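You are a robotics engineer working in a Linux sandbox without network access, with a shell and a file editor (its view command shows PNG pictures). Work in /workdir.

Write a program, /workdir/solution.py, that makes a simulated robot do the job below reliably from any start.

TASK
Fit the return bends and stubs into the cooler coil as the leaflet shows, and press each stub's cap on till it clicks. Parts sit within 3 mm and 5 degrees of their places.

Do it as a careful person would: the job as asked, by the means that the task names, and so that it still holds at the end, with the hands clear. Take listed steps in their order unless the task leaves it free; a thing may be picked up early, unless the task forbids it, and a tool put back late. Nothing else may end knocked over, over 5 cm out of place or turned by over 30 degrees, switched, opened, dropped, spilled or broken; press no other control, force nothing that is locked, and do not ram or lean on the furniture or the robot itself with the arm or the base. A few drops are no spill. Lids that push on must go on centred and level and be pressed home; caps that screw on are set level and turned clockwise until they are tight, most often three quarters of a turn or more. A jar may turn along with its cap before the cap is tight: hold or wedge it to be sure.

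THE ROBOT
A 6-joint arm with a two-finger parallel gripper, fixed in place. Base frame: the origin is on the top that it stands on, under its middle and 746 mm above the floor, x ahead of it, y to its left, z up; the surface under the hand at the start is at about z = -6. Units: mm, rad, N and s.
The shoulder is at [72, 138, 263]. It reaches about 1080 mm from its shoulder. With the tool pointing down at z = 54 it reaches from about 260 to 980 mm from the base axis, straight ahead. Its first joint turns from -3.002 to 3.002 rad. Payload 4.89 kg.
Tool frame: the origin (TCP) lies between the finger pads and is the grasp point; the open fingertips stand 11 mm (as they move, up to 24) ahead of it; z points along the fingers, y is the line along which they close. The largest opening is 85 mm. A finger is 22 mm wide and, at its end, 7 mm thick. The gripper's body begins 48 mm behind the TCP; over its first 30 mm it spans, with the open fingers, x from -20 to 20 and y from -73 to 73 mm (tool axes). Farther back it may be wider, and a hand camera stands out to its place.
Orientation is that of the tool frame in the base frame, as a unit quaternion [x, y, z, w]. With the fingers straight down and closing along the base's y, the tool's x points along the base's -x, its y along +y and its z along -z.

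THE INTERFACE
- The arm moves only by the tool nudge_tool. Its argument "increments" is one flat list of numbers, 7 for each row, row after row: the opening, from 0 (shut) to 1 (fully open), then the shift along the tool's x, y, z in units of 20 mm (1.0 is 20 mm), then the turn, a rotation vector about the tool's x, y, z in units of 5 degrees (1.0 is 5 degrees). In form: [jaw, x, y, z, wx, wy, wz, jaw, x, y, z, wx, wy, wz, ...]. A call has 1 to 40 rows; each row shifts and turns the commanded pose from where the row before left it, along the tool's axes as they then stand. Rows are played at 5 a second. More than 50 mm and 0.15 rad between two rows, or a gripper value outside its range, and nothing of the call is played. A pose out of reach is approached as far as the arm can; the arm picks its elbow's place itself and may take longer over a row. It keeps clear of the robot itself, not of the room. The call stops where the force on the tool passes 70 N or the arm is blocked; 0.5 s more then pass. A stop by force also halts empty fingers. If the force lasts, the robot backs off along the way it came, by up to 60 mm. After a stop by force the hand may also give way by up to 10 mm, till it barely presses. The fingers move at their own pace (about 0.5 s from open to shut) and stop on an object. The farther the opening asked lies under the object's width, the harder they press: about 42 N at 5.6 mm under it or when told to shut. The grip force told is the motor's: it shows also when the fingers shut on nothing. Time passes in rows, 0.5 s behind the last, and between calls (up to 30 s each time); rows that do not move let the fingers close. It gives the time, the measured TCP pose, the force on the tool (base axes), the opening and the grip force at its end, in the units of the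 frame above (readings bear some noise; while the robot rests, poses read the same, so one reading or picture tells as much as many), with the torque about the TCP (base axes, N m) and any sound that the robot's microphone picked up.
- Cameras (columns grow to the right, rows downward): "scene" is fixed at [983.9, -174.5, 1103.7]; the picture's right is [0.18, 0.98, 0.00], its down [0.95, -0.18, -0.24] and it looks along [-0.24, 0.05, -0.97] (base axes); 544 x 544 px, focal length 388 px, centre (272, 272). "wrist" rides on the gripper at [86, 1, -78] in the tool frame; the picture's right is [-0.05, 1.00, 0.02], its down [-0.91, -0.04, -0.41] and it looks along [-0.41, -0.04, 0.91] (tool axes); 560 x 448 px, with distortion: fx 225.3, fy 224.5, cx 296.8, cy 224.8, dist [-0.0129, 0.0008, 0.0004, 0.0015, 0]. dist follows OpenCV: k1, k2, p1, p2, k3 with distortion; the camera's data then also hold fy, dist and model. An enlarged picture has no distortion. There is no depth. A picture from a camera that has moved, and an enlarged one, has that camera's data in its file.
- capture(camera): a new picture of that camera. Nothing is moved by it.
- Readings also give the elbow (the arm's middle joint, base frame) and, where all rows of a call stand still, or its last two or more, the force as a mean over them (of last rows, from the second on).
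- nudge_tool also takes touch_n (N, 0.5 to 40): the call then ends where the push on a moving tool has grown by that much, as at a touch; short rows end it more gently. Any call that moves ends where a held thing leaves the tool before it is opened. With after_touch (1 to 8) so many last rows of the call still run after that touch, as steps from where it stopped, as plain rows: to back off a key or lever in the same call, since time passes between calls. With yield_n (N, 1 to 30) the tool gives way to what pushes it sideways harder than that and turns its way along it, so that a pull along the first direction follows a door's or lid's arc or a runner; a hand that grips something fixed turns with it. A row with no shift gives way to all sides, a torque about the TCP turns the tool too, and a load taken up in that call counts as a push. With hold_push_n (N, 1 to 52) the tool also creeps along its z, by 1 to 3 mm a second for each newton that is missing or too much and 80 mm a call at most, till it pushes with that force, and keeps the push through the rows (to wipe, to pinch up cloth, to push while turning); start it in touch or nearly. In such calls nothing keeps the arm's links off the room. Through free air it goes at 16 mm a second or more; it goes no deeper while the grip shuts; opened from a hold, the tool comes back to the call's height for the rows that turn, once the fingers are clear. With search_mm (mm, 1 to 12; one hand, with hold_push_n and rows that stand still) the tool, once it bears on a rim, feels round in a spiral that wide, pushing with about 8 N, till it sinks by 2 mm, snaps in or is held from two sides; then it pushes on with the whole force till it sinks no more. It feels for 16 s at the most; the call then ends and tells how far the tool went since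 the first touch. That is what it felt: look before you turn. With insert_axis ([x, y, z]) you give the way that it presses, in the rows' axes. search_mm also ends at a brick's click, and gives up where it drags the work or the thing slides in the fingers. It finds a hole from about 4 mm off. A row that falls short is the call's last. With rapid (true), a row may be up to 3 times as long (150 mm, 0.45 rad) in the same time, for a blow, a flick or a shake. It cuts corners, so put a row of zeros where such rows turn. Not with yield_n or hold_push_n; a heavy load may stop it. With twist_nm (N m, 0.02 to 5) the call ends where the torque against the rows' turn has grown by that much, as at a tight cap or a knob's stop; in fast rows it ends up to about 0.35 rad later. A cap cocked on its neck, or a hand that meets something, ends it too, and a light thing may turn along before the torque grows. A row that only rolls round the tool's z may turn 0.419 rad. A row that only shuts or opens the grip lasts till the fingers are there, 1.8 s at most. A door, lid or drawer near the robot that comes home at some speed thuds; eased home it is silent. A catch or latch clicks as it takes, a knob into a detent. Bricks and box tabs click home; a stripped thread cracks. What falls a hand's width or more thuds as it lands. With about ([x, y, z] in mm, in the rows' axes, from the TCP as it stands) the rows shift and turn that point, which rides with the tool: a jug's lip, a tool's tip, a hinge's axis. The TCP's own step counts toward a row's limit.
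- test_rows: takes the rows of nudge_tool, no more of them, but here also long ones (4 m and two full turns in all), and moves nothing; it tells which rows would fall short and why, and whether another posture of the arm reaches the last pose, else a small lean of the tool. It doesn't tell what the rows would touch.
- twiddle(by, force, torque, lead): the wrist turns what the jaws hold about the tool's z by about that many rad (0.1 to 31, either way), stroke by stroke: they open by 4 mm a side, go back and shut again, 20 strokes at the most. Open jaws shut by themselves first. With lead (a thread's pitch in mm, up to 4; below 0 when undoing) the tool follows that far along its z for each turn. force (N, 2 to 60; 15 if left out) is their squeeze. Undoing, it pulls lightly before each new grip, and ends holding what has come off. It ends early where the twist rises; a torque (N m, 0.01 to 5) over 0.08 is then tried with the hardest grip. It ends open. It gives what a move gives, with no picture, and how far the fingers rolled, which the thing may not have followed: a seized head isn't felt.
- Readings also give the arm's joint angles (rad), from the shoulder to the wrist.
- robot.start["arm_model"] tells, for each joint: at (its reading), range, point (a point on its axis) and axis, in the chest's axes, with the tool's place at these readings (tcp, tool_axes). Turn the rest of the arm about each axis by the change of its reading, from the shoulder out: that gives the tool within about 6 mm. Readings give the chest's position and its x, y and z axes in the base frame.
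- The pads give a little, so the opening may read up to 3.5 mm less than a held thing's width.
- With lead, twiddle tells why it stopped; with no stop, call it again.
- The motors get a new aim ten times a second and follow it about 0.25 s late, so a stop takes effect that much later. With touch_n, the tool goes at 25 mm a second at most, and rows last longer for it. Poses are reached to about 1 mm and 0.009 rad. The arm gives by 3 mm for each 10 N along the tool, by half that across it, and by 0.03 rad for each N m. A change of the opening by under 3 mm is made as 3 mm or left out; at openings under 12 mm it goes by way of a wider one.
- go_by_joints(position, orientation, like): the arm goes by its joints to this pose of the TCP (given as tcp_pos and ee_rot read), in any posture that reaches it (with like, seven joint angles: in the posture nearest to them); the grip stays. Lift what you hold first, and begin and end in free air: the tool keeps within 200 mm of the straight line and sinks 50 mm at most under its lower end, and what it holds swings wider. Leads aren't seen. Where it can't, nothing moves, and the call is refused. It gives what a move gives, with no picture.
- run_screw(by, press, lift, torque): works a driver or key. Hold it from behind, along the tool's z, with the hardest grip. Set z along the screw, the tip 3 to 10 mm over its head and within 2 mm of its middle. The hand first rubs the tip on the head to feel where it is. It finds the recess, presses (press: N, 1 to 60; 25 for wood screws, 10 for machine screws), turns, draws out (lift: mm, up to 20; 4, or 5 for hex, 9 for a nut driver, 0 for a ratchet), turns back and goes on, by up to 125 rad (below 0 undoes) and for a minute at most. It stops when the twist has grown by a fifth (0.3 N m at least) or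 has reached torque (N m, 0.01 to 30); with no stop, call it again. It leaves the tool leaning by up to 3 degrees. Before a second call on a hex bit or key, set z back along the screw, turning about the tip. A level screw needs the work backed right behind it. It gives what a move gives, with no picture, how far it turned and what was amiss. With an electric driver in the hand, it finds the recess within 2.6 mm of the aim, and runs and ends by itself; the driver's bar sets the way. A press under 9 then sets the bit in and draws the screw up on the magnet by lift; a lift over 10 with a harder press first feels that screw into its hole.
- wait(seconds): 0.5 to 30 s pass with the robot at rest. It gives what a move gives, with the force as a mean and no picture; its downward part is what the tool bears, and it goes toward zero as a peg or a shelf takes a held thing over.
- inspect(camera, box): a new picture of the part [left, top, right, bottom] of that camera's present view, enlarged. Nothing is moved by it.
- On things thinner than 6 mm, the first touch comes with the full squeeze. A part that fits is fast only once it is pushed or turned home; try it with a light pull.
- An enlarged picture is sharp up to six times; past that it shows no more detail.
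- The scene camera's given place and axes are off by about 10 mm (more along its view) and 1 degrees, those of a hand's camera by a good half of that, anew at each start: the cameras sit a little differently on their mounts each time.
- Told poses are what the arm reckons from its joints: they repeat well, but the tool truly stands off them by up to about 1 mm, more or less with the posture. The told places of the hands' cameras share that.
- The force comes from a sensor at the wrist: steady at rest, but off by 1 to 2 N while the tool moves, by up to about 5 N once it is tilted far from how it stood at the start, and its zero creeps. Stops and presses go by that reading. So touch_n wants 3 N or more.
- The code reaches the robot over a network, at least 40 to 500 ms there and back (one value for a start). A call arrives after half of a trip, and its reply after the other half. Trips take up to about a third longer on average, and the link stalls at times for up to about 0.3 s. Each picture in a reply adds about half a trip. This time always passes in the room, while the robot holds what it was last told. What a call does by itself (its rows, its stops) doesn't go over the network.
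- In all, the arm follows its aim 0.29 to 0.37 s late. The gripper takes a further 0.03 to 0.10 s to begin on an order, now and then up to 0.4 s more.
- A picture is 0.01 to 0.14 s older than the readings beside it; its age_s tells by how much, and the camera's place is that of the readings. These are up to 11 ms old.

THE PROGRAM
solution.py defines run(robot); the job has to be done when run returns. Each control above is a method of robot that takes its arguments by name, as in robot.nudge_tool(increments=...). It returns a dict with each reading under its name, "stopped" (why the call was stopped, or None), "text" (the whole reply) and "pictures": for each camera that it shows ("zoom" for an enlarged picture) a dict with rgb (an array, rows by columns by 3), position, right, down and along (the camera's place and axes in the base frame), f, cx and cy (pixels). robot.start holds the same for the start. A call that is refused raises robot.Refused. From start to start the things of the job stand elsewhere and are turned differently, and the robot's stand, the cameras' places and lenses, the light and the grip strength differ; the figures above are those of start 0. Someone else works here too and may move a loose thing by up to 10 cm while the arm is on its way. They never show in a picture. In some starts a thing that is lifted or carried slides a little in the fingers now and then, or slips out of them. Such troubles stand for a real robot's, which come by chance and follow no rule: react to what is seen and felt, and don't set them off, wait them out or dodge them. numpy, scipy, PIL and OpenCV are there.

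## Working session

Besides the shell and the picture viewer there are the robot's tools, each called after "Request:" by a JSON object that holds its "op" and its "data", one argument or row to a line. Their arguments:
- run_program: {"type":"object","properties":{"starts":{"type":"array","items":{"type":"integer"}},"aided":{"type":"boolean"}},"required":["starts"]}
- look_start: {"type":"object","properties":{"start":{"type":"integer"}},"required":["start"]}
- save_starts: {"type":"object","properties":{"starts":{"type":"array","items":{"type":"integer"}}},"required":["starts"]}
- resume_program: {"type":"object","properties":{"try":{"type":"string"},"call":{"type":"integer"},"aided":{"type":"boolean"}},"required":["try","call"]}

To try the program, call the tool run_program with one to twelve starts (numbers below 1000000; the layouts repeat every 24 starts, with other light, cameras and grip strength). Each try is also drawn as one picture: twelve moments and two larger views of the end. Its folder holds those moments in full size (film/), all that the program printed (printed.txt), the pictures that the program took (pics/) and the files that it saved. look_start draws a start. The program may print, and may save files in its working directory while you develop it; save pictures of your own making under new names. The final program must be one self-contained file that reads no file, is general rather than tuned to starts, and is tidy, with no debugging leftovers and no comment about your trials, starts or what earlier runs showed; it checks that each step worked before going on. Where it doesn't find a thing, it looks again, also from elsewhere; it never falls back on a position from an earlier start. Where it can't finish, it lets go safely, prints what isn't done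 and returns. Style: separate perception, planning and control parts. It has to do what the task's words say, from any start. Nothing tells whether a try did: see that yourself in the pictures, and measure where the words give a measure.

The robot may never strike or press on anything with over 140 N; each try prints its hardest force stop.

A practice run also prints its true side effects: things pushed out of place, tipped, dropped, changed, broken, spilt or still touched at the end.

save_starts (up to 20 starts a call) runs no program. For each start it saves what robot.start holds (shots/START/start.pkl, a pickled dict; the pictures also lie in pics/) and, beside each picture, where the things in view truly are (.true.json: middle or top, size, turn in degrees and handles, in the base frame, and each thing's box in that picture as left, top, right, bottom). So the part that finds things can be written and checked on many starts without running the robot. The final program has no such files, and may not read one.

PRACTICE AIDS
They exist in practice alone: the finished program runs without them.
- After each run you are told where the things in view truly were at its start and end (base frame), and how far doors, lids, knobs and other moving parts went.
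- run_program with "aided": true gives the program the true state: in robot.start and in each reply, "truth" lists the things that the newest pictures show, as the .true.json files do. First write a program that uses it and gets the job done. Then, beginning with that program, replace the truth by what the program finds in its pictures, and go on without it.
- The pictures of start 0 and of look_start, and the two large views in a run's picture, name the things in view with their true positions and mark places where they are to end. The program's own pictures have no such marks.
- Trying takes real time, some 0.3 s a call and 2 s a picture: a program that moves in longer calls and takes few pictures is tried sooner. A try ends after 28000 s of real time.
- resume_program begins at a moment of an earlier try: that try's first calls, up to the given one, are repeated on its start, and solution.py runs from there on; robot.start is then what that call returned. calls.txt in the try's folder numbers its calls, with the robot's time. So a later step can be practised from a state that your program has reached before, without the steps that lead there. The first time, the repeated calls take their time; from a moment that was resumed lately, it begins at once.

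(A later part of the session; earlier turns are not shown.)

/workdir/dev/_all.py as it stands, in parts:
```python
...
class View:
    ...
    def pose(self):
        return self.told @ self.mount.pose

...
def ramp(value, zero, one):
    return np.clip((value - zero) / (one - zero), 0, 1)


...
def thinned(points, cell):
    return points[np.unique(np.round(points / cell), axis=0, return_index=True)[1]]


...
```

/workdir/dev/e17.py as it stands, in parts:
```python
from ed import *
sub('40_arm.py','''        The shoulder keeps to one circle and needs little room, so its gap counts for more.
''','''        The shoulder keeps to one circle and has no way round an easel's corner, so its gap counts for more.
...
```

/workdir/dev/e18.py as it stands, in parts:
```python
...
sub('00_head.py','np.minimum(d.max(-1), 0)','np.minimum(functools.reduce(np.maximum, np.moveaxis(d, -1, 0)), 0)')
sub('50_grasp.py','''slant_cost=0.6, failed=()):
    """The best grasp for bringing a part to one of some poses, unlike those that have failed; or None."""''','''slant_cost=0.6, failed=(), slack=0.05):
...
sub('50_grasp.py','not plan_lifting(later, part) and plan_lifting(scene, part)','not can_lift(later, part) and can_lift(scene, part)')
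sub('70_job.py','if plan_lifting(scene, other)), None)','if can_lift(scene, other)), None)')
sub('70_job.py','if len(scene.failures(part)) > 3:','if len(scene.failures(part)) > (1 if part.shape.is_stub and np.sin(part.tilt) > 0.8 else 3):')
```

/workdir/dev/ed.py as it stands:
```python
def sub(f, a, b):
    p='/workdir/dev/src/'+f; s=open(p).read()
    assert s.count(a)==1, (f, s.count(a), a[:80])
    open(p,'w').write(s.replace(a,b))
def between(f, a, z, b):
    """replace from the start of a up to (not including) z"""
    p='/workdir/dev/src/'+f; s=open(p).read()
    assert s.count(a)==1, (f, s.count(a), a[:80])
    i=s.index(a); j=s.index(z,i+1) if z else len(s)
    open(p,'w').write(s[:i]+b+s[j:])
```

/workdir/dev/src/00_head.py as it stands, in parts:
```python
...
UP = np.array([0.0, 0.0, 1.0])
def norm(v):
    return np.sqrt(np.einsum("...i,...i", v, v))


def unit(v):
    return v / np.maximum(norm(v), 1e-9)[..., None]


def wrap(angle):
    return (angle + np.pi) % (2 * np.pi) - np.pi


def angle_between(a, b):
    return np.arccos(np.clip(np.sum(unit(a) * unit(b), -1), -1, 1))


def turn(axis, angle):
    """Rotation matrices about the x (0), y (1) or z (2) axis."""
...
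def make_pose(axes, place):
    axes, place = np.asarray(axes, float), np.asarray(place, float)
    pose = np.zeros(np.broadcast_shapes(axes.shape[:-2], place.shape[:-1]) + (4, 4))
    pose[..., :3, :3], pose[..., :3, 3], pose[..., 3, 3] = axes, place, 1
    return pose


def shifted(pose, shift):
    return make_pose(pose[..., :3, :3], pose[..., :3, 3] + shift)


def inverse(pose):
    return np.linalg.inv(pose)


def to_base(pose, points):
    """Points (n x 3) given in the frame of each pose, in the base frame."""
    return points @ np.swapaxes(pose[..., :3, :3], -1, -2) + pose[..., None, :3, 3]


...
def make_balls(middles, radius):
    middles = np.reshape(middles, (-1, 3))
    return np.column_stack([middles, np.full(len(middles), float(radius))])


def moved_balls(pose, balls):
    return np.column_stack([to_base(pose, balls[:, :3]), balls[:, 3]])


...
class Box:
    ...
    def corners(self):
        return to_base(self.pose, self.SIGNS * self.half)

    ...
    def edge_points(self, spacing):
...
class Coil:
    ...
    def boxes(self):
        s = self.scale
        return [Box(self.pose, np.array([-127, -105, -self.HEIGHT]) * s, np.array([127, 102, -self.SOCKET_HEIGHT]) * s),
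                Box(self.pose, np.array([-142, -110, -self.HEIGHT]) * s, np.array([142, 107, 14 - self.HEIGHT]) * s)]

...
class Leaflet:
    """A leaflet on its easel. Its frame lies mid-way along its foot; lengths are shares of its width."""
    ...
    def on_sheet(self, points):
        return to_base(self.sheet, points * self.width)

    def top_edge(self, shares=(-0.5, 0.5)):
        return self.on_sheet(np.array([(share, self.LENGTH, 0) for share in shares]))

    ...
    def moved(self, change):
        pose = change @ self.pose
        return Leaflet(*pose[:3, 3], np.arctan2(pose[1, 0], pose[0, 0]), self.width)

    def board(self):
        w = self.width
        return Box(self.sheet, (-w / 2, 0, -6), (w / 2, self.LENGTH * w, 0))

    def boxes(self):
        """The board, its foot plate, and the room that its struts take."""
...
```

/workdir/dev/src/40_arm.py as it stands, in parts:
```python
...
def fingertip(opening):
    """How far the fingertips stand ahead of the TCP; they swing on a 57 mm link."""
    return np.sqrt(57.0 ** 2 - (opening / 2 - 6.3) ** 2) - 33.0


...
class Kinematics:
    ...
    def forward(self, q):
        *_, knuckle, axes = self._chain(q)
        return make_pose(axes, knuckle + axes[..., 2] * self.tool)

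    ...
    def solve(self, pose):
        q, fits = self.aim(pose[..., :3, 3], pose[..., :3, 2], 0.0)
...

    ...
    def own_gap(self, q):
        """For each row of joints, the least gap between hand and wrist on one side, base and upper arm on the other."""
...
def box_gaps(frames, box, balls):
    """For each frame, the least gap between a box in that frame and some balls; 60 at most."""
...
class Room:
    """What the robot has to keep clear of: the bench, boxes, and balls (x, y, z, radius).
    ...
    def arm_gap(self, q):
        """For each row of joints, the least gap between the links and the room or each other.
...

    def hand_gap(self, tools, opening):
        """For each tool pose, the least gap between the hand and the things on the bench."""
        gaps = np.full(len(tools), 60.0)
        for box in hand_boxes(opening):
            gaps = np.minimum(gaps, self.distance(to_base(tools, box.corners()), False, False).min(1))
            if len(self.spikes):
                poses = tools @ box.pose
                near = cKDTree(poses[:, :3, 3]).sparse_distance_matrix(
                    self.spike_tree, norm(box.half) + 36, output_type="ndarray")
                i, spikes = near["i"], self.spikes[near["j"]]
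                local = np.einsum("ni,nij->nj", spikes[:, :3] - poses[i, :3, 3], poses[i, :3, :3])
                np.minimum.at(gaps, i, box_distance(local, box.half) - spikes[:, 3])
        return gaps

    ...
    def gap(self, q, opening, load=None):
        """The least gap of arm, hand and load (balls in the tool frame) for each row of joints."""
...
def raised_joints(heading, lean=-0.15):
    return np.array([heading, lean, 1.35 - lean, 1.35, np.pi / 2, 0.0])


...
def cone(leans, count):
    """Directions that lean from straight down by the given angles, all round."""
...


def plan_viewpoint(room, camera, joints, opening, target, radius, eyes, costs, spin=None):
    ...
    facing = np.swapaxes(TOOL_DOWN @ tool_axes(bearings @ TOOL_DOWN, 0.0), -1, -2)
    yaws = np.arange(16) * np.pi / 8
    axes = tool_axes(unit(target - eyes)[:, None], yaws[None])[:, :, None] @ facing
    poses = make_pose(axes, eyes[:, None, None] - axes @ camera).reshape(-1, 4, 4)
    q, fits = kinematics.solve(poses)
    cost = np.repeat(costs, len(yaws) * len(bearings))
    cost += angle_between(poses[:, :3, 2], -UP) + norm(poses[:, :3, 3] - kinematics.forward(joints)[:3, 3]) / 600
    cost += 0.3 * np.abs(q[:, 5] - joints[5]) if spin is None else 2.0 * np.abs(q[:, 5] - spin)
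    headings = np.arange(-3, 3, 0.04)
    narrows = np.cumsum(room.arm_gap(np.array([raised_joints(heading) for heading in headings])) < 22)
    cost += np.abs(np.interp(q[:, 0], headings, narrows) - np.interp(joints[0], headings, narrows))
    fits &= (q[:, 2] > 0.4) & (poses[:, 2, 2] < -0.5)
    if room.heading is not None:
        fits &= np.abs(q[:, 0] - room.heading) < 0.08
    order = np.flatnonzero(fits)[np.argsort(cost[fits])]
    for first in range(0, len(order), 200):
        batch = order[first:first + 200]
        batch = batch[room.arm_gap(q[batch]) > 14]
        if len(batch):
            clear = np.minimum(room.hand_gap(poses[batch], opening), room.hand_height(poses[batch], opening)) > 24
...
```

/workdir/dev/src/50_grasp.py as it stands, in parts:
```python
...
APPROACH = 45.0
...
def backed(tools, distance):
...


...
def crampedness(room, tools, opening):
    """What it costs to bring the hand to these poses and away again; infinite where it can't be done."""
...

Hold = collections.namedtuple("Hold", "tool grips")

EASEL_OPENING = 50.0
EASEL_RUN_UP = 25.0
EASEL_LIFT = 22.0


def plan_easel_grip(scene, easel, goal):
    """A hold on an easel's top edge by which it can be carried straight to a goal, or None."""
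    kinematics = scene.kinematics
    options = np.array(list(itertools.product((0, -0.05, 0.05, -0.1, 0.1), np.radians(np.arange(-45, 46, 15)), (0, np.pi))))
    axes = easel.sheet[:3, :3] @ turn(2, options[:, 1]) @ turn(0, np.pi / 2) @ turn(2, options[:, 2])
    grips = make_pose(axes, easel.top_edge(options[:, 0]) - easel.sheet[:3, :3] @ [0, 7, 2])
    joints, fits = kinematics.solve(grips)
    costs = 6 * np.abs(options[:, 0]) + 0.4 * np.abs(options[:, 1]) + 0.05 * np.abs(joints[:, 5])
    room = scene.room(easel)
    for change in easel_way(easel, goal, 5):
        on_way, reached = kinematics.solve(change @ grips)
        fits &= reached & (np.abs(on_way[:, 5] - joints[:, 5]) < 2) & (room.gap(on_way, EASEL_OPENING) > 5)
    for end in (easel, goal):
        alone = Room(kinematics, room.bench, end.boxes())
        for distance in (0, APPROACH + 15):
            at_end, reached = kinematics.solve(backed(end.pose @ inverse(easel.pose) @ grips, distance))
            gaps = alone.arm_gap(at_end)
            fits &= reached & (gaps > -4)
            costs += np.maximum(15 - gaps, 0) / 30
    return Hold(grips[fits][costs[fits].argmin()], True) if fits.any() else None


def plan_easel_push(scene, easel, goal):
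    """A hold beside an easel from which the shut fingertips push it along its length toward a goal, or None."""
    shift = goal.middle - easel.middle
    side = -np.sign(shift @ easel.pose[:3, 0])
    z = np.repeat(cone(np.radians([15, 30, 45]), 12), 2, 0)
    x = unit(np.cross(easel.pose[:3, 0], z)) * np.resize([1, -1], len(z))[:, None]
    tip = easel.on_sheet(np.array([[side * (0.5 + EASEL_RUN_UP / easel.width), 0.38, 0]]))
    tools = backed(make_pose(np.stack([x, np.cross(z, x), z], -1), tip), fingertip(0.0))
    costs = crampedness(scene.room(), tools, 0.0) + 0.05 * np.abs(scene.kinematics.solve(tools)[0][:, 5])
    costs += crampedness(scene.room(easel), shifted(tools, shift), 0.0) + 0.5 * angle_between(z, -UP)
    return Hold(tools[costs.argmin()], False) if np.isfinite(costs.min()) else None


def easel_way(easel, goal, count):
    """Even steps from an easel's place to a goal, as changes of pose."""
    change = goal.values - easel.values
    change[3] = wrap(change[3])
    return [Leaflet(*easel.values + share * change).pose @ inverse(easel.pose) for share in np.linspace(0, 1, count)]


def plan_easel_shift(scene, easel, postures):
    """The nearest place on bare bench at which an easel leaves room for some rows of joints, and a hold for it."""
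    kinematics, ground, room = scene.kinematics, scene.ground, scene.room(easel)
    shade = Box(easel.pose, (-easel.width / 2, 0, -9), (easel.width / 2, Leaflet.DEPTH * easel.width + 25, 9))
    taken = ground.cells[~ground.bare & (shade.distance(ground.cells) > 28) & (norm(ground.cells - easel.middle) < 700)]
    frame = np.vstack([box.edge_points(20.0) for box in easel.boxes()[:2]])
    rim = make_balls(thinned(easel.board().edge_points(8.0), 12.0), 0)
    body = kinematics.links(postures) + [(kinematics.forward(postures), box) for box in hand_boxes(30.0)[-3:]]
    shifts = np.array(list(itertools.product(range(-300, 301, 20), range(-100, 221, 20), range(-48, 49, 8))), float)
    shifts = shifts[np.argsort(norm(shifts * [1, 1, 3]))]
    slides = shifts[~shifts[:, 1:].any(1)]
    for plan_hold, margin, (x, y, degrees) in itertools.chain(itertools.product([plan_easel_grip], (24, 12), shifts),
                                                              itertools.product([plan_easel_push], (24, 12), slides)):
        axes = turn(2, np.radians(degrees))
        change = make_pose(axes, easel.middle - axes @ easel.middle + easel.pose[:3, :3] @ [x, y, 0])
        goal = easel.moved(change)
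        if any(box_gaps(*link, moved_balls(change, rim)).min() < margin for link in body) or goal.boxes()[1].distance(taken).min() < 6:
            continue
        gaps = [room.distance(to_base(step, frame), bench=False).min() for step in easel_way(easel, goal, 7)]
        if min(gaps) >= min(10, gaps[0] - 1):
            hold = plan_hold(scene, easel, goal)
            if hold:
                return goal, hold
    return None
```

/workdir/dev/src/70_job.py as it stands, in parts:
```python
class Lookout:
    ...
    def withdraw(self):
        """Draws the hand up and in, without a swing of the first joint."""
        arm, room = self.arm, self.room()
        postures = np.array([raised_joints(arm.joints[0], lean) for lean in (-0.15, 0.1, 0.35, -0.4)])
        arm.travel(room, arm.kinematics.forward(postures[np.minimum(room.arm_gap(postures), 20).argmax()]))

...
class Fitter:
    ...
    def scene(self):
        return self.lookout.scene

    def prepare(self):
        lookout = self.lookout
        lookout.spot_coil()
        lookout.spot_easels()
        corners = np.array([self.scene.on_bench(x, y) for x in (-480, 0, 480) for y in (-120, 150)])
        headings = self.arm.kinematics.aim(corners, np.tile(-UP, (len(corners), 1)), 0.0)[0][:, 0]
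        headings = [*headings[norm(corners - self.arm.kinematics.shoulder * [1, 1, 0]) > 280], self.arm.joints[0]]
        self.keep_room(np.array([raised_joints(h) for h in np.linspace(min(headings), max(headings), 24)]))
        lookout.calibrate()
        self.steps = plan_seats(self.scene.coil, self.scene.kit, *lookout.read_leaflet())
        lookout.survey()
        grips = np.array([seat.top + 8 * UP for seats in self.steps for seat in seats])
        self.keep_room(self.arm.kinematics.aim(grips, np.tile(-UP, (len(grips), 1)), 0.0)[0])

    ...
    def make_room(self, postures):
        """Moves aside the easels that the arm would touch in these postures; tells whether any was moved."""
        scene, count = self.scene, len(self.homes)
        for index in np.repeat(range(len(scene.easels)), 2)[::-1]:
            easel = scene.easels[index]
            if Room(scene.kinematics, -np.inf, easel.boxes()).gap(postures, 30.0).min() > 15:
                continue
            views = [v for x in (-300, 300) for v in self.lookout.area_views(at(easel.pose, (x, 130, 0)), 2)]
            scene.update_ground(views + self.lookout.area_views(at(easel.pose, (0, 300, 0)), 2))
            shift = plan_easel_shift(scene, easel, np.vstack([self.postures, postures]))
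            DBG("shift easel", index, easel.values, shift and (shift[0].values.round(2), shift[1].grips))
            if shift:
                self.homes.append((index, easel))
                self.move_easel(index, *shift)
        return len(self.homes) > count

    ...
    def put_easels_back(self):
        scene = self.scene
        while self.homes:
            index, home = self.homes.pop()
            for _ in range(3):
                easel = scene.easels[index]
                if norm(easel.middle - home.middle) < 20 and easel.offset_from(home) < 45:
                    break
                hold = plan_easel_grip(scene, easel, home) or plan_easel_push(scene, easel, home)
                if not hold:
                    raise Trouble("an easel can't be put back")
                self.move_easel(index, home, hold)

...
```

View /workdir/v/m2.png

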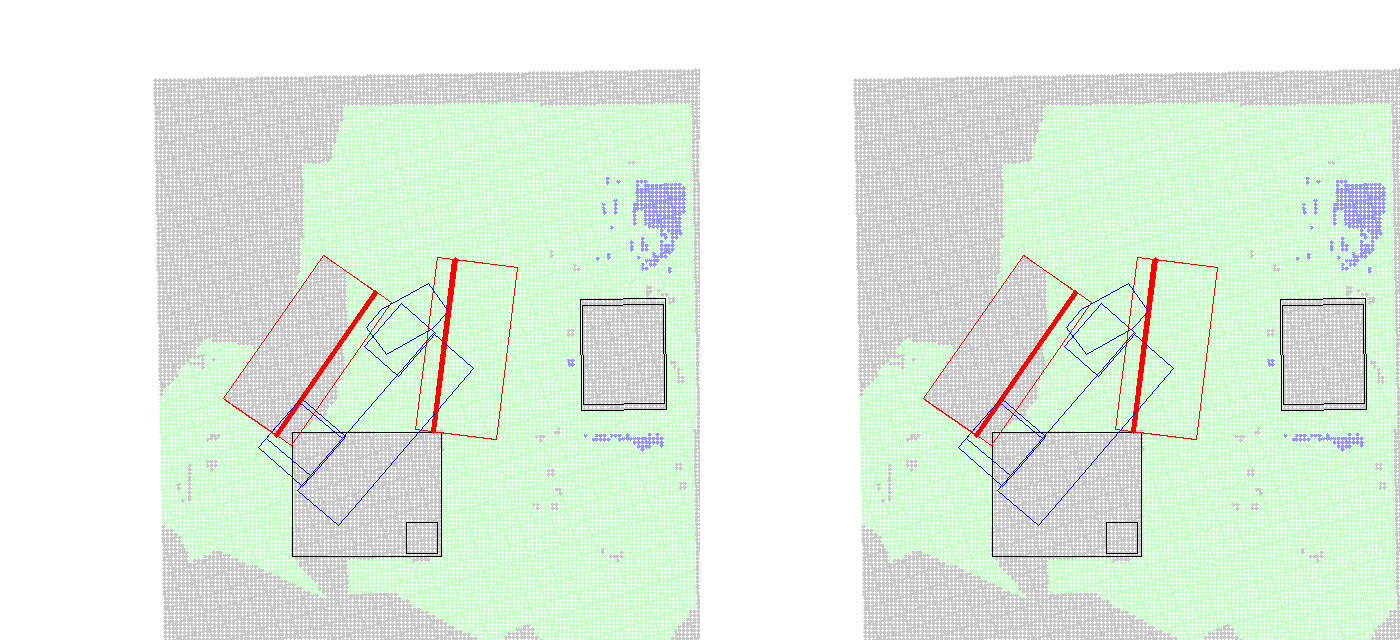

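```bash
cd /workdir; grep -h "shift easel\|easel 0\.\|Given" runs/021_start8/dbg.txt runs/020_start8/dbg.txt runs/021_start20/dbg.txt | head -30; cat dev/t17.py; cat dev/layouts.py | head -30
```

```text
#32 easel 0.61 [349.35, -374.11, -0.12]
#41 easel 0.68 [411.28, 181.66, 2.53]
#56 shift easel 1 [411.28, 181.66, 0.05, 2.53, 416.06] (array([5.4255e+02, 9.0190e+01, 5.0000e-02, 2.5300e+00, 4.1606e+02]), False)
#69 easel 0.57 [547.1, 89.64, 2.51]
#735 easel 0.65 [414.12, 187.85, 2.51]
#32 easel 0.62 [351.09, -373.47, -0.12]
#41 easel 0.61 [413.86, 180.49, 2.52]
#56 shift easel 1 [413.86, 180.49, 1.78, 2.52, 410.68] (array([544.14,  87.62,   1.78,   2.52, 410.68]), False)
#69 easel 0.55 [550.06, 87.28, 2.49]
#974 easel 0.66 [414.98, 186.44, 2.5]
#32 easel 0.73 [470.8, -75.8, 0.81]
#41 easel 0.53 [159.41, 577.0, 3.8]
#357 shift easel 0 [472.62, -74.83, -3.76, 0.82, 392.21] (array([ 5.0799e+02,  3.2680e+01, -3.7600e+00,  4.0000e-01,  3.9221e+02]), True)
#376 easel 0.74 [505.77, 33.52, 0.39]
#964 easel 0.74 [477.13, -77.78, 0.82]
import sys; sys.path.insert(0,'/workdir/dev')
from lib import *
def path_of(log,i):
    k=i-1
    while 'ee_rot' not in log[k][2]: k-=1
    o=log[k][2]; P=make_pose(Rotation.from_quat(o['ee_rot']).as_matrix(),o['tcp_pos']); out=[P]
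    for r in np.reshape(log[i][1]['increments'],(-1,7)):
        for s in (1/3,2/3): out.append(P@make_pose(from_rotvec(s*r[4:]*np.radians(5)),s*r[1:4]*20))
        P=P@make_pose(from_rotvec(r[4:]*np.radians(5)),r[1:4]*20); out.append(P)
    return np.array(out)
def frames(K,q):
    side,elbow,wrist,ahead,knuckle,axes=K._chain(q); base=turn(2,q[:,0])
    return [make_pose(base@turn(1,q[:,1]),K.shoulder),make_pose(base@turn(1,q[:,1]+q[:,2]),elbow),make_pose(base@turn(1,q[:,1]+q[:,2]-q[:,3]),wrist),
            make_pose(np.stack([ahead,np.cross(axes[...,2],ahead),axes[...,2]],-1),knuckle)]
BOX=[((-60,65,-60),(60,210,485)),((-60,-60,-60),(60,72,434)),((-62,65,-42),(58,176,42)),((-45,-42,-62),(42,42,100))]
pts=[[] for _ in BOX]
for d in sorted(glob.glob('/workdir/runs/0[12]*')):
    if not os.path.exists(d+'/log.pkl'): continue
    log=None; log=load(os.path.basename(d))
    for c in log: c[2].pop('pictures',None)
    if 'truth' not in log[0][2] or 'arm_model' not in log[0][2]: continue
    K=Kinematics(log[0][2])
    for name in ('coil leaflet','die set leaflet'):
        seen=[(i,t) for i,(n,kw,o) in enumerate(log) for t in (o.get('truth') or []) if t['name']==name and (n!='nudge_tool')]
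        for (i,a),(j,b) in zip(seen,seen[1:]):
            moved=norm(np.subtract(a['centre'],b['centre']))+abs(a['yaw']-b['yaw'])
            w=a['size'][0]; y=np.radians(a['yaw']); c=np.array(a['centre'])-[0,0,a['size'][2]/2]
            E=Leaflet(*(c-turn(2,y)@[0,0.23*w,0]),y,w).board().edge_points(8.); E=E[E[:,2]>120]
            P=[path_of(log,k) for k in range(i+1,j) if log[k][0]=='nudge_tool' and not log[k][2]['stopped'] and 'out of reach' not in log[k][2]['text']]
            if not P: continue
            q=K.solve(np.vstack(P))[0]; q=q[np.isfinite(q).all(1)]; out=[]
            for L,F in enumerate(frames(K,q)):
                X=to_local(F,E).reshape(-1,3).astype(np.float32); X=X[np.append((np.abs(X[:-1,0])<100)&(np.abs(X[:-1,1]-60)<190),True)]; D=Box(np.eye(4),*BOX[L]).distance(X); out.append((int(D.min()),X[D.argmin()].astype(int).tolist()))
                if moved<0.5: pts[L].append(thinned(X[D<15],4) if (D<15).any() else X[:0])
            if moved>=0.5: print(os.path.basename(d),name[:4],i,j,int(moved),[(L,*o) for L,o in enumerate(out) if o[0]<12])
pickle.dump([np.vstack(p) for p in pts],open('/workdir/dev/free.pkl','wb'))
import json, os, pickle, numpy as np, cv2
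co=pickle.load(open('dev/coarse.pkl','rb'))
L={i:dict(things=[],coil=[]) for i in range(24)}
for s in sorted(map(int,os.listdir('shots'))):
    l=L[s%24]
    if s in co and co[s][0]>.8: l['coil'].append([*co[s][1],co[s][2]])
    for c in ('scene','wrist'):
        for t in json.load(open(f'shots/{s}/pics/000_{c}.true.json'))['things']:
            if not any(u['name']==t['name'] and np.linalg.norm(np.subtract(u['centre'],t['centre']))<8 for u in l['things']): l['things'].append(t)
pickle.dump(L,open('dev/layouts.pkl','wb'))
ims=[]
for i,l in L.items():
    im=np.full((400,480,3),255,np.uint8)
    px=lambda p:(int(240-p[1]/3.6),int(340-p[0]/3.6))
    def box(c,sz,yaw,col,th=1):
        u=np.array([np.cos(yaw),np.sin(yaw)]); v=np.array([-u[1],u[0]])
        cv2.polylines(im,[np.array([px(np.array(c[:2])+a*u*sz[0]/2+b*v*sz[1]/2) for a,b in((-1,-1),(1,-1),(1,1),(-1,1))])],True,col,th)
    for t in l['things']: box(t['centre'],t['size'],np.radians(t['yaw']),(0,0,0) if 'coil' in t['name'] else (150,150,150) if 'die' in t['name'] else (255,100,0) if 'rack' in t['name'] or 'blue' in t['name'] else (0,0,255) if 'red' in t['name'] else (0,120,220),2)
    if l['coil']:
        c=np.mean(l['coil'],0); box(c,(260,200),c[2],(0,140,0),2)
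        R=np.array([[np.cos(c[2]),np.sin(c[2])],[-np.sin(c[2]),np.cos(c[2])]])
        P=np.array([R@(np.array(t['centre'][:2])-c[:2]) for t in l['things'] if 'leaf' not in t['name'] and 'rack' not in t['name']])
        print(i,'base',(R@(np.array([60,0])-c[:2])).round(),'parts',P.min(0).round(),P.max(0).round(),[(t['name'][:3],(R@(np.array(t['centre'][:2])-c[:2])).round().tolist(),round((t['yaw']-np.degrees(c[2])+90)%360-90)) for t in l['things'] if 'leaf' in t['name']])
    cv2.circle(im,px((60,0)),int(75/3.6),(0,0,0),-1); cv2.circle(im,px((60,0)),int(925/3.6),(200,0,200),1)
    cv2.putText(im,str(i),(5,25),0,.8,(0,0,255),2); cv2.rectangle(im,(0,0),(479,399),(0,0,0))
    ims.append(im)
cv2.imwrite('v/a.png',cv2.resize(np.vstack([np.hstack(ims[i*6:i*6+6]) for i in range(4)]),None,fx=.68,fy=.68,interpolation=cv2.INTER_AREA))
print({t['name'] for l in L.values() for t in l['things']})
```

```bash
cd /workdir/dev; cat > e19.py <<'EOF'
from ed import *
sub('40_arm.py','''    def hand_gap(self, tools, opening):''','''    def swing_gap(self, start, headings):
        """The least gap of the raised arm on its swing from one heading to each of some others."""
        steps = np.arange(0, 4, 0.04)
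        right, left = (np.minimum.accumulate(self.arm_gap(raised_joints(start + side * steps))) for side in (-1, 1))
        return np.interp(headings - start, np.append(-steps[::-1], steps), np.append(right[::-1], left))

    def hand_gap(self, tools, opening):''')
sub('40_arm.py','''    return np.array([heading, lean, 1.35 - lean, 1.35, np.pi / 2, 0.0])''','''    return np.column_stack(np.broadcast_arrays(heading, lean, 1.35 - lean, 1.35, np.pi / 2, 0.0))''')
between('40_arm.py','    headings = np.arange(-3, 3, 0.04)','    fits &= (q[:, 2] > 0.4)','''    cost += 8 * ramp(room.swing_gap(joints[0], q[:, 0]), 22, 6)
''')
sub('70_job.py','np.array([raised_joints(arm.joints[0], lean) for lean in (-0.15, 0.1, 0.35, -0.4)])','raised_joints(arm.joints[0], np.array([-0.15, 0.1, 0.35, -0.4]))')
sub('70_job.py','np.array([raised_joints(h) for h in np.linspace(min(headings), max(headings), 24)])','raised_joints(np.linspace(min(headings), max(headings), 24))')
between('50_grasp.py','Hold = collections','def easel_way','''Hold = collections.namedtuple("Hold", "tool grips")

EASEL_OPENING = 50.0
EASEL_RUN_UP = 25.0
EASEL_LIFT = 22.0


def plan_easel_grip(scene, easel, goal, heading, least):
    """A hold on an easel's top edge by which it can be carried straight to a goal, or None."""
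    kinematics = scene.kinematics
    options = np.array(list(itertools.product((0, -0.05, 0.05, -0.1, 0.1), np.radians(np.arange(-45, 46, 15)), (0, np.pi))))
    axes = easel.sheet[:3, :3] @ turn(2, options[:, 1]) @ turn(0, np.pi / 2) @ turn(2, options[:, 2])
    grips = make_pose(axes, easel.top_edge(options[:, 0]) - easel.sheet[:3, :3] @ [0, 7, 2])
    joints, fits = kinematics.solve(grips)
    costs = 6 * np.abs(options[:, 0]) + 0.4 * np.abs(options[:, 1]) + 0.05 * np.abs(joints[:, 5])
    for end, distance in itertools.product((easel, goal), (0, APPROACH + 15)):
        alone = Room(kinematics, scene.coil.bench, end.boxes())
        at_end, reached = kinematics.solve(backed(end.pose @ inverse(easel.pose) @ grips, distance))
        gaps = np.minimum(alone.arm_gap(at_end), alone.swing_gap(heading, at_end[:, 0]) if end is easel else np.inf)
        fits &= reached & (gaps > least)
        costs += np.maximum(22 - gaps, 0) / 20
        if not fits.any():
            return None
    room = scene.room(easel)
    for change in easel_way(easel, goal, 5):
        on_way, reached = kinematics.solve(change @ grips)
        fits &= reached & (np.abs(on_way[:, 5] - joints[:, 5]) < 2) & (room.gap(on_way, EASEL_OPENING) > 5)
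    return Hold(grips[fits][costs[fits].argmin()], True) if fits.any() else None


def plan_easel_push(scene, easel, goal, heading, least):
    """A hold beside an easel from which the shut fingertips push it along its length toward a goal, or None."""
    shift, room = goal.middle - easel.middle, scene.room()
    if abs(shift @ easel.pose[:3, 1]) > 30 or abs(wrap(goal.values[3] - easel.values[3])) > 0.3:
        return None
    side = -np.sign(shift @ easel.pose[:3, 0])
    z = np.repeat(cone(np.radians([15, 30, 45]), 12), 2, 0)
    x = unit(np.cross(easel.pose[:3, 0], z)) * np.resize([1, -1], len(z))[:, None]
    tip = easel.on_sheet(np.array([[side * (0.5 + EASEL_RUN_UP / easel.width), 0.38, 0]]))
    tools = backed(make_pose(np.stack([x, np.cross(z, x), z], -1), tip), fingertip(0.0))
    joints = scene.kinematics.solve(tools)[0]
    costs = crampedness(room, tools, 0.0) + crampedness(scene.room(easel), shifted(tools, shift), 0.0)
    costs += 0.05 * np.abs(joints[:, 5]) + 0.5 * angle_between(z, -UP)
    costs[room.swing_gap(heading, joints[:, 0]) < least] = np.inf
    return Hold(tools[costs.argmin()], False) if np.isfinite(costs.min()) else None


def hold_planners(heading):
    """The ways to move an easel for an arm at some heading; those that bring the arm closest to it come last."""
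    return [functools.partial(plan, heading=heading, least=least)
            for least in (12, 6, -4) for plan in (plan_easel_grip, plan_easel_push)]


''')
between('50_grasp.py','def plan_easel_shift',None,'''def easel_places(scene, easel, postures, shifts):
    """Those of some shifts (along, back, degrees) that bring an easel to bare bench and leave room for some rows of joints."""
    kinematics, ground, room = scene.kinematics, scene.ground, scene.room(easel)
    shade = Box(easel.pose, (-easel.width / 2, 0, -9), (easel.width / 2, Leaflet.DEPTH * easel.width + 25, 9))
    taken = ground.cells[~ground.bare & (shade.distance(ground.cells) > 28) & (norm(ground.cells - easel.middle) < 700)]
    frame = np.vstack([box.edge_points(20.0) for box in easel.boxes()[:2]])
    rim = make_balls(thinned(easel.board().edge_points(8.0), 12.0), 0)
    links = kinematics.links(postures)
    for margin, (x, y, degrees) in itertools.product((24, 16), shifts):
        axes = turn(2, np.radians(degrees))
        change = make_pose(axes, easel.middle - axes @ easel.middle + easel.pose[:3, :3] @ [x, y, 0])
        goal = easel.moved(change)
        if any(box_gaps(*link, moved_balls(change, rim)).min() < margin for link in links) or goal.boxes()[1].distance(taken).min() < 6:
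            continue
        gaps = [room.distance(to_base(step, frame), bench=False).min() for step in easel_way(easel, goal, 7)]
        if min(gaps) >= min(10, gaps[0] - 1) and easel_gap(kinematics, goal, postures) > margin:
            yield goal


def easel_gap(kinematics, easel, postures):
    """The least gap between an easel and the robot in some rows of joints."""
    gaps = Room(kinematics, -np.inf, easel.boxes()).gap(postures, 30.0)
    return gaps[gaps < kinematics.own_gap(postures)].min(initial=np.inf)


def plan_easel_shift(scene, easel, postures, heading):
    """The nearest place at which an easel leaves room for some rows of joints, and a hold for it; or None."""
    shifts = np.array(list(itertools.product(range(-300, 301, 20), range(-100, 221, 20), range(-48, 49, 8))), float)
    shifts = shifts[np.argsort(norm(shifts * [1, 1, 3]))][1:]
    goals = list(itertools.islice(easel_places(scene, easel, postures, shifts), 0, 400, 4))
    slides = list(easel_places(scene, easel, postures, shifts[~shifts[:, 1:].any(1)]))
    for plan_hold in hold_planners(heading):
        for goal in goals if plan_hold.func is plan_easel_grip else slides:
            if hold := plan_hold(scene, easel, goal):
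                return goal, hold
    return None


''')
sub('70_job.py','if Room(scene.kinematics, -np.inf, easel.boxes()).gap(postures, 30.0).min() > 15:','if easel_gap(scene.kinematics, easel, postures) > 15:')
sub('70_job.py','np.vstack([self.postures, postures]))','np.vstack([self.postures, postures]), self.arm.joints[0])')
sub('70_job.py','hold = plan_easel_grip(scene, easel, home) or plan_easel_push(scene, easel, home)','hold = next(filter(None, (plan(scene, easel, home) for plan in hold_planners(self.arm.joints[0]))), None)')
EOF
python e19.py; python -c "import lib"
(OMP_NUM_THREADS=1 timeout 570 python mock.py 8 8:450 8:395 3 3:455 13 14 14:455 > m1.txt 2>&1) & (OMP_NUM_THREADS=1 timeout 570 python mock.py 20 21 22 23 20:450 21:450 22:450 > m2.txt 2>&1); wait; cat m1.txt m2.txt
```

```text
== 8 w413 721s cpu52 SHIFT1 [ 147.7 -102.9   -0. ]p | plan long bend [ 486 -735   25] 2.0/23 1.7/15 | plan short bend [-122 -624   25] 1.3/38 1.2/38 | plan short bend [ -14 -464   25] 2.0/30 1.0/30 | All parts are fitted.
== 8 w450 764s cpu56 SHIFT1 [ 164.1 -114.3   -0. ]p | plan long bend [ 486 -735   25] 2.0/23 1.8/15 | plan short bend [-122 -624   25] 2.2/30 1.8/38 | plan short bend [ -14 -464   25] 2.0/30 1.0/30 | All parts are fitted.
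== 8 w395 745s cpu51 SHIFT1 [131.3 -91.5  -0. ]p | plan long bend [ 486 -735   25] 2.0/23 1.6/15 | plan short bend [ -14 -464   25] 2.0/30 1.0/30 | All parts are fitted.
== 3 w436 796s cpu50 boxed in red cap | plan red cap [ 526 -310    1] None 0.5/7 | plan long bend [ 798 -401   19] 2.0/15 1.9/15 | plan short bend [ 741 -792   20] None None | SHIFT0 [ -39.9 -236.7    0.4]g | plan short bend [ 741 -792   20] 1.9/38 1.5/37 | All parts are fitted.
== 3 w455 794s cpu51 boxed in red cap | plan red cap [ 526 -310    1] None 0.5/7 | plan long bend [ 798 -401   19] 2.0/15 1.9/15 | plan short bend [ 741 -792   20] None None | SHIFT0 [ -41.2 -254.9    0.4]g | plan short bend [ 741 -792   20] 1.9/38 1.4/38 | All parts are fitted.
== 13 w451 747s cpu105 plan long bend [1067   -4   21] None None | SHIFT0 [-57.2  63.7  -0.7]g | All parts are fitted.
== 14 w439 717s cpu40 SHIFT1 [128.6  95.3  -6.3]p | plan long bend [1050   18   21] 1.6/38 1.9/38 | All parts are fitted.
== 14 w455 741s cpu41 SHIFT1 [94.9 34.  -5.9]g | plan long bend [1050   18   21] 3.6/38 2.6/38 | All parts are fitted.
== 20 w392 729s cpu71 plan short bend [ 654 -390   22] 1.6/15 1.4/23 | plan short bend [ 567 -204   22] None None | SHIFT0 [ 10.6 101.   -0.7]g | plan short bend [ 567 -204   22] 6.7/38 3.3/38 | All parts are fitted.
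== 21 w448 792s cpu44 plan long bend [689 -42  23] 1.9/23 1.4/15 | plan long bend [1080  103   23] None None | SHIFT0 [ 72.1 289.2  -0.3]g | plan long bend [1080  103   23] 1.9/30 1.0/30 | All parts are fitted.
== 22 w402 1136s cpu57 SHIFT1 [44.6 25.2 -6.1]g | plan long bend [1101  -31   25] None None | SHIFT1 [19.  35.2 -0. ]g | SHIFT0 [ 39.8 330.1   0.3]g | Not fitted: red cap
== 23 w413 634s cpu25 All parts are fitted.
== 20 w450 746s cpu73 plan short bend [ 654 -390   22] 1.6/15 1.5/23 | plan short bend [ 567 -204   22] None None | SHIFT0 [  1.2 110.7  -0.8]g | plan short bend [ 567 -204   22] 6.4/45 3.3/38 | All parts are fitted.
== 21 w450 791s cpu43 plan long bend [689 -42  23] 1.9/23 1.4/15 | plan long bend [1080  103   23] None None | SHIFT0 [ 72.  289.1  -0.3]g | plan long bend [1080  103   23] 1.9/30 1.0/30 | All parts are fitted.
== 22 w450 1140s cpu58 SHIFT1 [71.8 28.2 -6.1]g | plan long bend [1101  -31   25] None None | SHIFT1 [-4.7 31.3  0.1]g | SHIFT0 [ 94.4 384.6   0.4]g | Not fitted: red cap
```

```bash
cd /workdir/dev; cat > e20.py <<'EOF'
from ed import *
between('40_arm.py','    def arm_gap(self, q):','    def swing_gap','''    def link_gap(self, q):
        """For each row of joints, the least gap between the links and the room.

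        The shoulder keeps to one circle and has no way round an easel's corner, so its gap counts for more.
        """
        gaps = []
        for index, (frames, box) in enumerate(self.kinematics.links(q)):
            corner_gaps = self.distance(to_base(frames, box.corners()), bench=index > 1, balls=False)
            gap = np.minimum(corner_gaps.min(1), box_gaps(frames, box, self.spikes))
            gaps.append(gap - self.kinematics.padding if index else np.interp(gap, (-30, -12, 2, 5, 12), (-30, 6, 12, 22, 60)))
        return np.min(gaps, 0)

    def arm_gap(self, q):
        gaps = np.minimum(self.link_gap(q), self.kinematics.own_gap(q))
        return gaps if self.heading is None else np.minimum(gaps, 36 - 200 * np.abs(q[:, 0] - self.heading))

''')
between('50_grasp.py','    gaps = Room(kinematics, -np.inf, easel.boxes())','def plan_easel_shift','''    room = Room(kinematics, -np.inf, easel.boxes())
    return min(room.link_gap(postures).min(), room.hand_gap(kinematics.forward(postures), 30.0).min())


''')
EOF
python e20.py; sed -n '1,/^class Ground/p' src/30_parts.py
```

```text
# ---------------------------------------------------------------- the parts

class Clutter:
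    """What spoils the sight of a part: boxes that hide it, and balls and boards that may look like it."""

    def __init__(self, boxes=(), balls=(), boards=()):
        self.boxes, self.balls, self.boards = list(boxes), joined(balls), list(boards)

    def with_balls(self, balls):
        return Clutter(self.boxes, [self.balls, *balls], self.boards)

    def shows(self, view, points):
        seen = view.contains(view.project(points), 3)
        for box in (*self.boxes, *view.hand):
            seen &= box.entry(view.eye, points, 0.5) > 1
        return seen

    def confuses(self, eye, points):
        confused = in_line_with(eye, points, self.balls)
        for board in self.boards:
            confused |= np.isfinite(board.entry(eye, points, 2.0))
        return confused


def ramp(value, zero, one):
    return np.clip((value - zero) / (one - zero), 0, 1)


def in_line_with(eye, points, balls):
    """Whether the line of sight through each point meets one of the balls."""
    to_balls = balls[:, :3] - eye
    along = unit(points - eye) @ to_balls.T
    return ((along > 0) & (np.sum(to_balls ** 2, 1) - along ** 2 < balls[:, 3] ** 2)).any(-1)


def outline(part, eye):
    """Points on a part's outline as seen from an eye, with their outward normals.

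    A straight tube that is seen almost end-on mirrors the bench, so such points are left out.
    """
    shape = part.shape
    local_eye = to_local(part.pose, eye[None])[0]
    to_eye = local_eye - shape.line
    to_eye -= shape.tangents * np.sum(to_eye * shape.tangents, 1, keepdims=True)
    grazed = norm(to_eye) > np.maximum(1.5 * shape.radius, 0.2 * norm(local_eye - shape.line))
    lean = shape.radius / norm(to_eye[grazed])[:, None]
    side = np.cross(shape.tangents, unit(to_eye))[grazed] * np.sqrt(1 - lean ** 2)
    normals = [unit(to_eye[grazed]) * lean + sign * side for sign in (1, -1)]
    points = [shape.line[grazed] + shape.radii[grazed, None] * n for n in normals]
    spokes = circle(1.0, 32)
    for end, outward in ((0, -shape.tangents[0]), (-1, shape.tangents[-1])):
        rim = shape.line[end] + shape.radii[end] * spokes
        sight = local_eye - rim
        on_outline = np.sum(spokes * sight, 1) * (sight @ outward) < 0
        on_outline &= grazed[end] | shape.is_cap | (sight @ outward > 0)
        n = unit(np.cross(np.cross(outward, spokes), sight))
        points.append(rim[on_outline])
        normals.append((n * np.sign(np.sum(n * (spokes + outward), 1, keepdims=True)))[on_outline])
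    for side in (1, -1):
        arc = shape.line[~grazed & shape.curved & (side * shape.line[:, 0] > 0)]
        if len(arc):
            n = circle(1.0, 24) @ tool_axes(unit(arc.mean(0) - local_eye), 0.0).T
            rim = arc[(((arc - local_eye) @ n.T + shape.radius) / norm(arc - local_eye)[:, None]).argmax(0)] + shape.radius * n
            on_outline = ~in_line_with(local_eye, rim + 0.2 * n, shape.balls)
            points.append(rim[on_outline])
            normals.append(n[on_outline])
    points, normals = np.vstack(points), np.vstack(normals)
    free = ~in_line_with(local_eye, points + 1.5 * normals, shape.balls[2:-2] if shape.span else shape.balls[:0])
    if shape.is_cap:
        sights = points + 0.2 * normals - local_eye
        free = norm((local_eye + sights * (shape.height - local_eye[2]) / sights[:, 2:])[:, :2]) > shape.radius
    return to_base(part.pose, points[free]), normals[free] @ part.pose[:3, :3].T


def find_edges(view, part, clutter, reach):
    """Outline points in clear sight, their normals, and how far out the edge lies (nan where none does)."""
    points, normals = outline(part, view.eye)
    beside = points + 1.5 * normals
    clear = clutter.shows(view, beside) & ~clutter.confuses(view.eye, beside)
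    points, normals = points[clear], normals[clear]
    if not clear.any():
        return points, normals, np.zeros(0)
    pixel = max(float(np.median(view.pixel_size(points))), 0.2)
    step = pixel / 2
    flank = int(max(2 * pixel, 1.2) / step)
    count = int(max(reach, 1.5 * pixel) / step) + 1
    offsets = np.arange(-count - flank, count + flank + 1) * step
    pixels = view.project(points[:, None] + normals[:, None] * offsets[:, None])
    tint = sample_pixels(view.tint(part.shape.colour), pixels)
    inside, outside = tint[:, :-2 * flank], tint[:, 2 * flank:]
    colours = np.stack([sample_pixels(view.rgb[..., k], pixels, np.nan) for k in range(3)], -1)
    slope = np.nan_to_num(norm(ndimage.gaussian_filter1d(colours, 1.3, axis=1, order=1)))[:, flank:-flank]
    backdrop = tint[:, len(offsets) // 2:].min(1, keepdims=True)
    outermost = (inside - outside) / np.maximum(inside - backdrop, 0.03)
    mirrors_rack = (abs(part.pose[2, 2]) > 0.95) & (points[:, 2:] < part.foot + 0.4 * part.shape.height)
    strength = slope * ramp(inside - outside, 0.02, 0.08) * ramp(outermost, 0.3, 0.8)
    strength *= ramp(inside + 0.3 * mirrors_rack, -0.2, -0.1)
    strength *= ramp(inside, 0.08, 0.16) if part.shape.is_cap else ramp(outside, 0.42, 0.3)
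    best = strength[:, 1:-1].argmax(1) + 1
    a, b, c = (strength[np.arange(len(best)), best + k] for k in (-1, 0, 1))
    found = (b > 0.4) & (b >= np.maximum(a, c))
    return points, normals, np.where(found, (best - count + (a - c) / np.minimum(2 * (a + c - 2 * b), -1e-6)) * step, np.nan)


def outline_match(views, part, clutter):
    """For each view, how many outline points lie on an edge, and how many are in clear sight."""
    counts = []
    for view in views:
        offsets = find_edges(view, part, clutter, 2.0)[2]
        counts.append((np.sum(np.abs(offsets) < 1.0 + 0.4 * view.pixel_size(part.middle)), len(offsets)))
    return np.reshape(counts, (-1, 2)).T


def fit_part(views, part, clutter, shift=8.0, tilt=0.3, frame=None):
    """Moves a part's outline onto the edges, allowing that blur makes it look thicker or thinner.

    shift and tilt tell how far off its pose may be, along and about the axes of a frame.
    """
    views = [view for view in views if view.contains(view.project(part.middle), -40)]
    frame = make_pose(part.pose[:3, :3], part.middle) if frame is None else frame
    in_frame = inverse(frame) @ part.pose
    prior = np.diag(1 / np.concatenate([shift * np.ones(3), tilt * np.ones(3), [0.3]]) ** 2)
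    change = np.zeros(7)
    for reach in np.minimum([6, 4, 2.5, 1.5, 1.5], 3 * np.max(shift)) if views else ():
        points, normals, offsets = map(np.concatenate, zip(*(find_edges(v, part, clutter, reach) for v in views)))
        found = np.isfinite(offsets)
        levers = np.cross(points - at(frame, change[:3]), normals)
        slopes = np.column_stack([normals @ frame[:3, :3], levers @ frame[:3, :3], np.ones(len(points))])[found]
        step = np.zeros(7)
        for spread in (reach, reach / 2, reach / 4, reach / 4):
            weighted = slopes.T / (1 + ((offsets[found] - slopes @ step) / spread) ** 2)
            step = np.linalg.solve(weighted @ slopes + prior, weighted @ offsets[found] - prior @ change)
        change[:6] += step[:6]
        part = Part(part.shape, frame @ make_pose(from_rotvec(change[3:6]), change[:3]) @ in_frame)
    hits, seen = outline_match(views, part, clutter)
    return Part(part.shape, part.pose, hits.sum() / (seen.sum() + 6))


def end_vote(view, cap):
    """1 if the cap's end that faces the camera looks right (the top flat, the mouth hollow), -1 if not, 0 if neither does."""
    facing = unit(view.eye - cap.middle) @ cap.pose[:3, 2]
    spokes = circle(cap.shape.radius, 24)[:, None] * np.linspace(0.45, 0.9, 12)[:, None]
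    light = view.sample(view.log_channel(1), to_base(cap.pose, spokes + (facing > 0) * cap.shape.height * UP))
    return np.sign(facing * (0.25 - np.median(np.ptp(light, axis=1)))) * (abs(facing) > 0.25)


def fit_cap(views, cap, clutter):
    """A cap's pose, whichever way up it lies."""
    fits = []
    for axes in tool_axes(cone(np.radians([0, 45, 90, 135, 180]), 8), 0.0):
        level = abs(axes[2, 2]) > 0.99
        guess = Part(cap.shape, make_pose(axes, cap.middle - axes @ cap.shape.middle))
        part = fit_part(views, guess, clutter, tilt=0.05 if level else 0.25)
        fits.append((part.match + 0.06 * level + 0.05 * sum(end_vote(view, part) for view in views), part))
    return max(fits, key=lambda fit: fit[0])[1]


def fit_held_part(view, parts, clutter, tool):
    """The pose of a part between the pads, from some guesses. It counts as slid only where that shows clearly."""
    tilt = 0.02 if parts[0].shape.is_cap else 0.08
    level = unit(np.cross(tool[:3, 1], UP))
    frame = make_pose(np.column_stack([level, tool[:3, 1], np.cross(level, tool[:3, 1])]), tool[:3, 3])
    best = max((fit_part([view], part, clutter, (0.1, 2, 0.1), (tilt, 0.002, tilt), frame) for part in parts),
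               key=lambda part: part.match)
    sunk = max((fit_part([view], part, clutter, (0.3, 2, 4), (tilt, 0.01, tilt), frame) for part in parts),
               key=lambda part: part.match)
    if sunk.match > best.match - 0.03 and sunk.middle[2] < best.middle[2] - 1.5:
        best = sunk
    slid = fit_part([view], best, clutter, (3, 0.3, 3), (0.01, tilt / 2, 0.01), frame)
    return slid if slid.match > best.match + 0.15 else best


def disc(radius):
    return cv2.getStructuringElement(cv2.MORPH_ELLIPSE, (2 * max(round(float(radius)), 1) + 1,) * 2)


class Stencil:
    """The patches of one colour in a view, for trying many poses quickly."""

    COARSE = 4

    def __init__(self, view, colour, clutter, level):
        self.view = view
        rows, columns = np.indices(view.rgb.shape[:2])
        pixels = np.stack([columns, rows], -1)
        ahead = view.eye + view.rays(pixels[::self.COARSE, ::self.COARSE] + (self.COARSE - 1) / 2)
        self.free_run = np.min([box.entry(view.eye, ahead, 1.0) for box in (*clutter.boxes, *view.hand)], 0)
        pixel = np.clip(view.pixel_size(view.on_level(view.size / 2, level)), 0.3, 2.5)
        tint = view.tint(colour)
        standing_out = cv2.morphologyEx(tint, cv2.MORPH_TOPHAT, disc(17 / pixel)) > 0.13
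        mask = standing_out & (tint > (-0.1 if colour == "copper" else 0.15))
        if colour == "copper":
            mask |= tint > View.TINTED
        mask = cv2.morphologyEx(mask.astype(np.uint8), cv2.MORPH_CLOSE, disc(2.5 / pixel))
        self.depth = cv2.distanceTransform(mask, cv2.DIST_L2, 5) - cv2.distanceTransform(1 - mask, cv2.DIST_L2, 5)
        confused = ndimage.binary_dilation(clutter.confuses(view.eye, ahead))
        self.doubtful = confused[rows // self.COARSE, columns // self.COARSE] & (mask > 0)
        ridge = (self.depth > ndimage.maximum_filter(self.depth, 3) - 0.7) & (np.abs(self.depth * pixel - 12) < 9)
        self.ridge = pixels[ridge & ~self.doubtful]

    def fill(self, points, radius):
        """How well balls at the points lie within the patches (1 at best), and whether the view tells."""
        pixels = self.view.project(points)
        columns, rows = np.moveaxis(np.clip(pixels + 0.5, 0, self.view.size - 1).astype(int), -1, 0)
        tells = self.view.contains(pixels) & ~self.doubtful[rows, columns]
        tells &= norm(points - self.view.eye) < self.free_run[rows // self.COARSE, columns // self.COARSE]
        return np.clip(self.depth[rows, columns] * self.view.pixel_size(points) / radius, -1, 1) * tells, tells


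def mean_fill(stencils, points, radius):
    fill, tells = np.sum([s.fill(points, radius) for s in stencils], 0).mean(-1)
    return fill / np.maximum(tells + 0.2, 1.5)


def rest_poses(shape):
    """The ways in which a part may stand, lean or lie on a level top at z = 0."""
    rolls = (0, 45, 90) if shape.span else (0, 90)
    for roll in np.radians(rolls):
        axes = turn(0, roll)
        turns = (36 if roll else 18) if shape.span else (18 if roll else 1)
        yield make_pose(turn(2, np.arange(turns) * np.pi / 18) @ axes, -(shape.skin @ axes[2]).min() * UP)


def thinned(points, cell):
    return points[np.unique(np.round(points / cell), axis=0, return_index=True)[1]]


def guess_parts(stencils, shape, level, within):
    """Rough poses at which a kind of part would fill the coloured patches of all views."""
    probes = shape.balls[np.linspace(0, len(shape.balls) - 1, min(11, len(shape.balls))).astype(int), :3]
    guesses = []
    for rests in rest_poses(shape):
        anchors = at(rests, shape.line[len(shape.line) // 2])
        spots = np.vstack([s.view.on_level(s.ridge, level + anchors[0, 2]) for s in stencils])
        spots = thinned(spots[within(spots)], 4.0)
        spots = spots[mean_fill(stencils, spots[:, None], shape.radius) > 0.25]
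        poses = shifted(rests, spots[:, None] - anchors).reshape(-1, 4, 4)
        fills = mean_fill(stencils, to_base(poses, probes), shape.radius)
        middles = at(poses, shape.middle)
        while len(fills) and fills.max() > 0.3:
            best = fills.argmax()
            guesses.append(Part(shape, poses[best], fills[best]))
            fills[norm(middles - middles[best]) < 16] = 0
    return guesses


def explained(views, part, others, clutter):
    """The share of a part's looks that other parts account for."""
    balls = joined(other.balls() for other in others)
    points = part.balls()[:, :3]
    seen = np.concatenate([in_line_with(v.eye, points, balls)[clutter.shows(v, points)] for v in views])
    return seen.mean() if len(seen) else 1.0


def has_its_colour(views, part, clutter):
    points = part.balls()[:, :3]
    own, copper = (np.concatenate([v.sample(v.tint(colour), points)[clutter.shows(v, points)] for v in views] + [[0]])
                   for colour in (part.shape.colour, "copper"))
    return np.percentile(own, 80) > 0.24 and (part.shape.colour != "red" or np.median(own) > 0.72 * np.median(copper))


def weight(part):
    """How much speaks for a part against others in the same place."""
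    return (part.match + 0.04 * (part.tilt < 0.3)) * len(part.shape.line) ** 0.2


def find_parts(views, shapes, clutter, level, within):
    """The parts that rest at about a level, where within() holds, and that two views or more confirm."""
    stencils = {colour: [Stencil(v, colour, clutter, level) for v in views] for colour in {s.colour for s in shapes}}
    guesses = [part for shape in shapes for part in guess_parts(stencils[shape.colour], shape, level + 2, within)]
    guesses = [guess for guess in guesses if has_its_colour(views, guess, clutter)]
    fitted = []
    for guess in sorted(guesses, key=lambda g: -g.match * len(g.shape.line) ** 0.3)[:160]:
        if explained(views, guess, [part for part in fitted if part.match > 0.9 and part.shape.span], clutter) > 0.7:
            continue
        part = fit_part(views, guess, clutter, tilt=0.01 if guess.shape.is_cap else 0.1)
        hits, seen = outline_match(views, part, clutter)
        highest_foot = 10 if part.tilt < 0.3 and not part.shape.span else 24
        if part.match > 0.5 and -5 < part.foot - level < highest_foot and np.sum(hits > 0.4 * seen + 4) >= 2:
            fitted.append(part)
    parts = []
    for part in sorted(fitted, key=weight, reverse=True):
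        if explained(views, part, parts, clutter) < 0.55 and has_its_colour(views, part, clutter):
            parts.append(part)
    return parts


# ---------------------------------------------------------------- the bench as a whole

class Ground:
```

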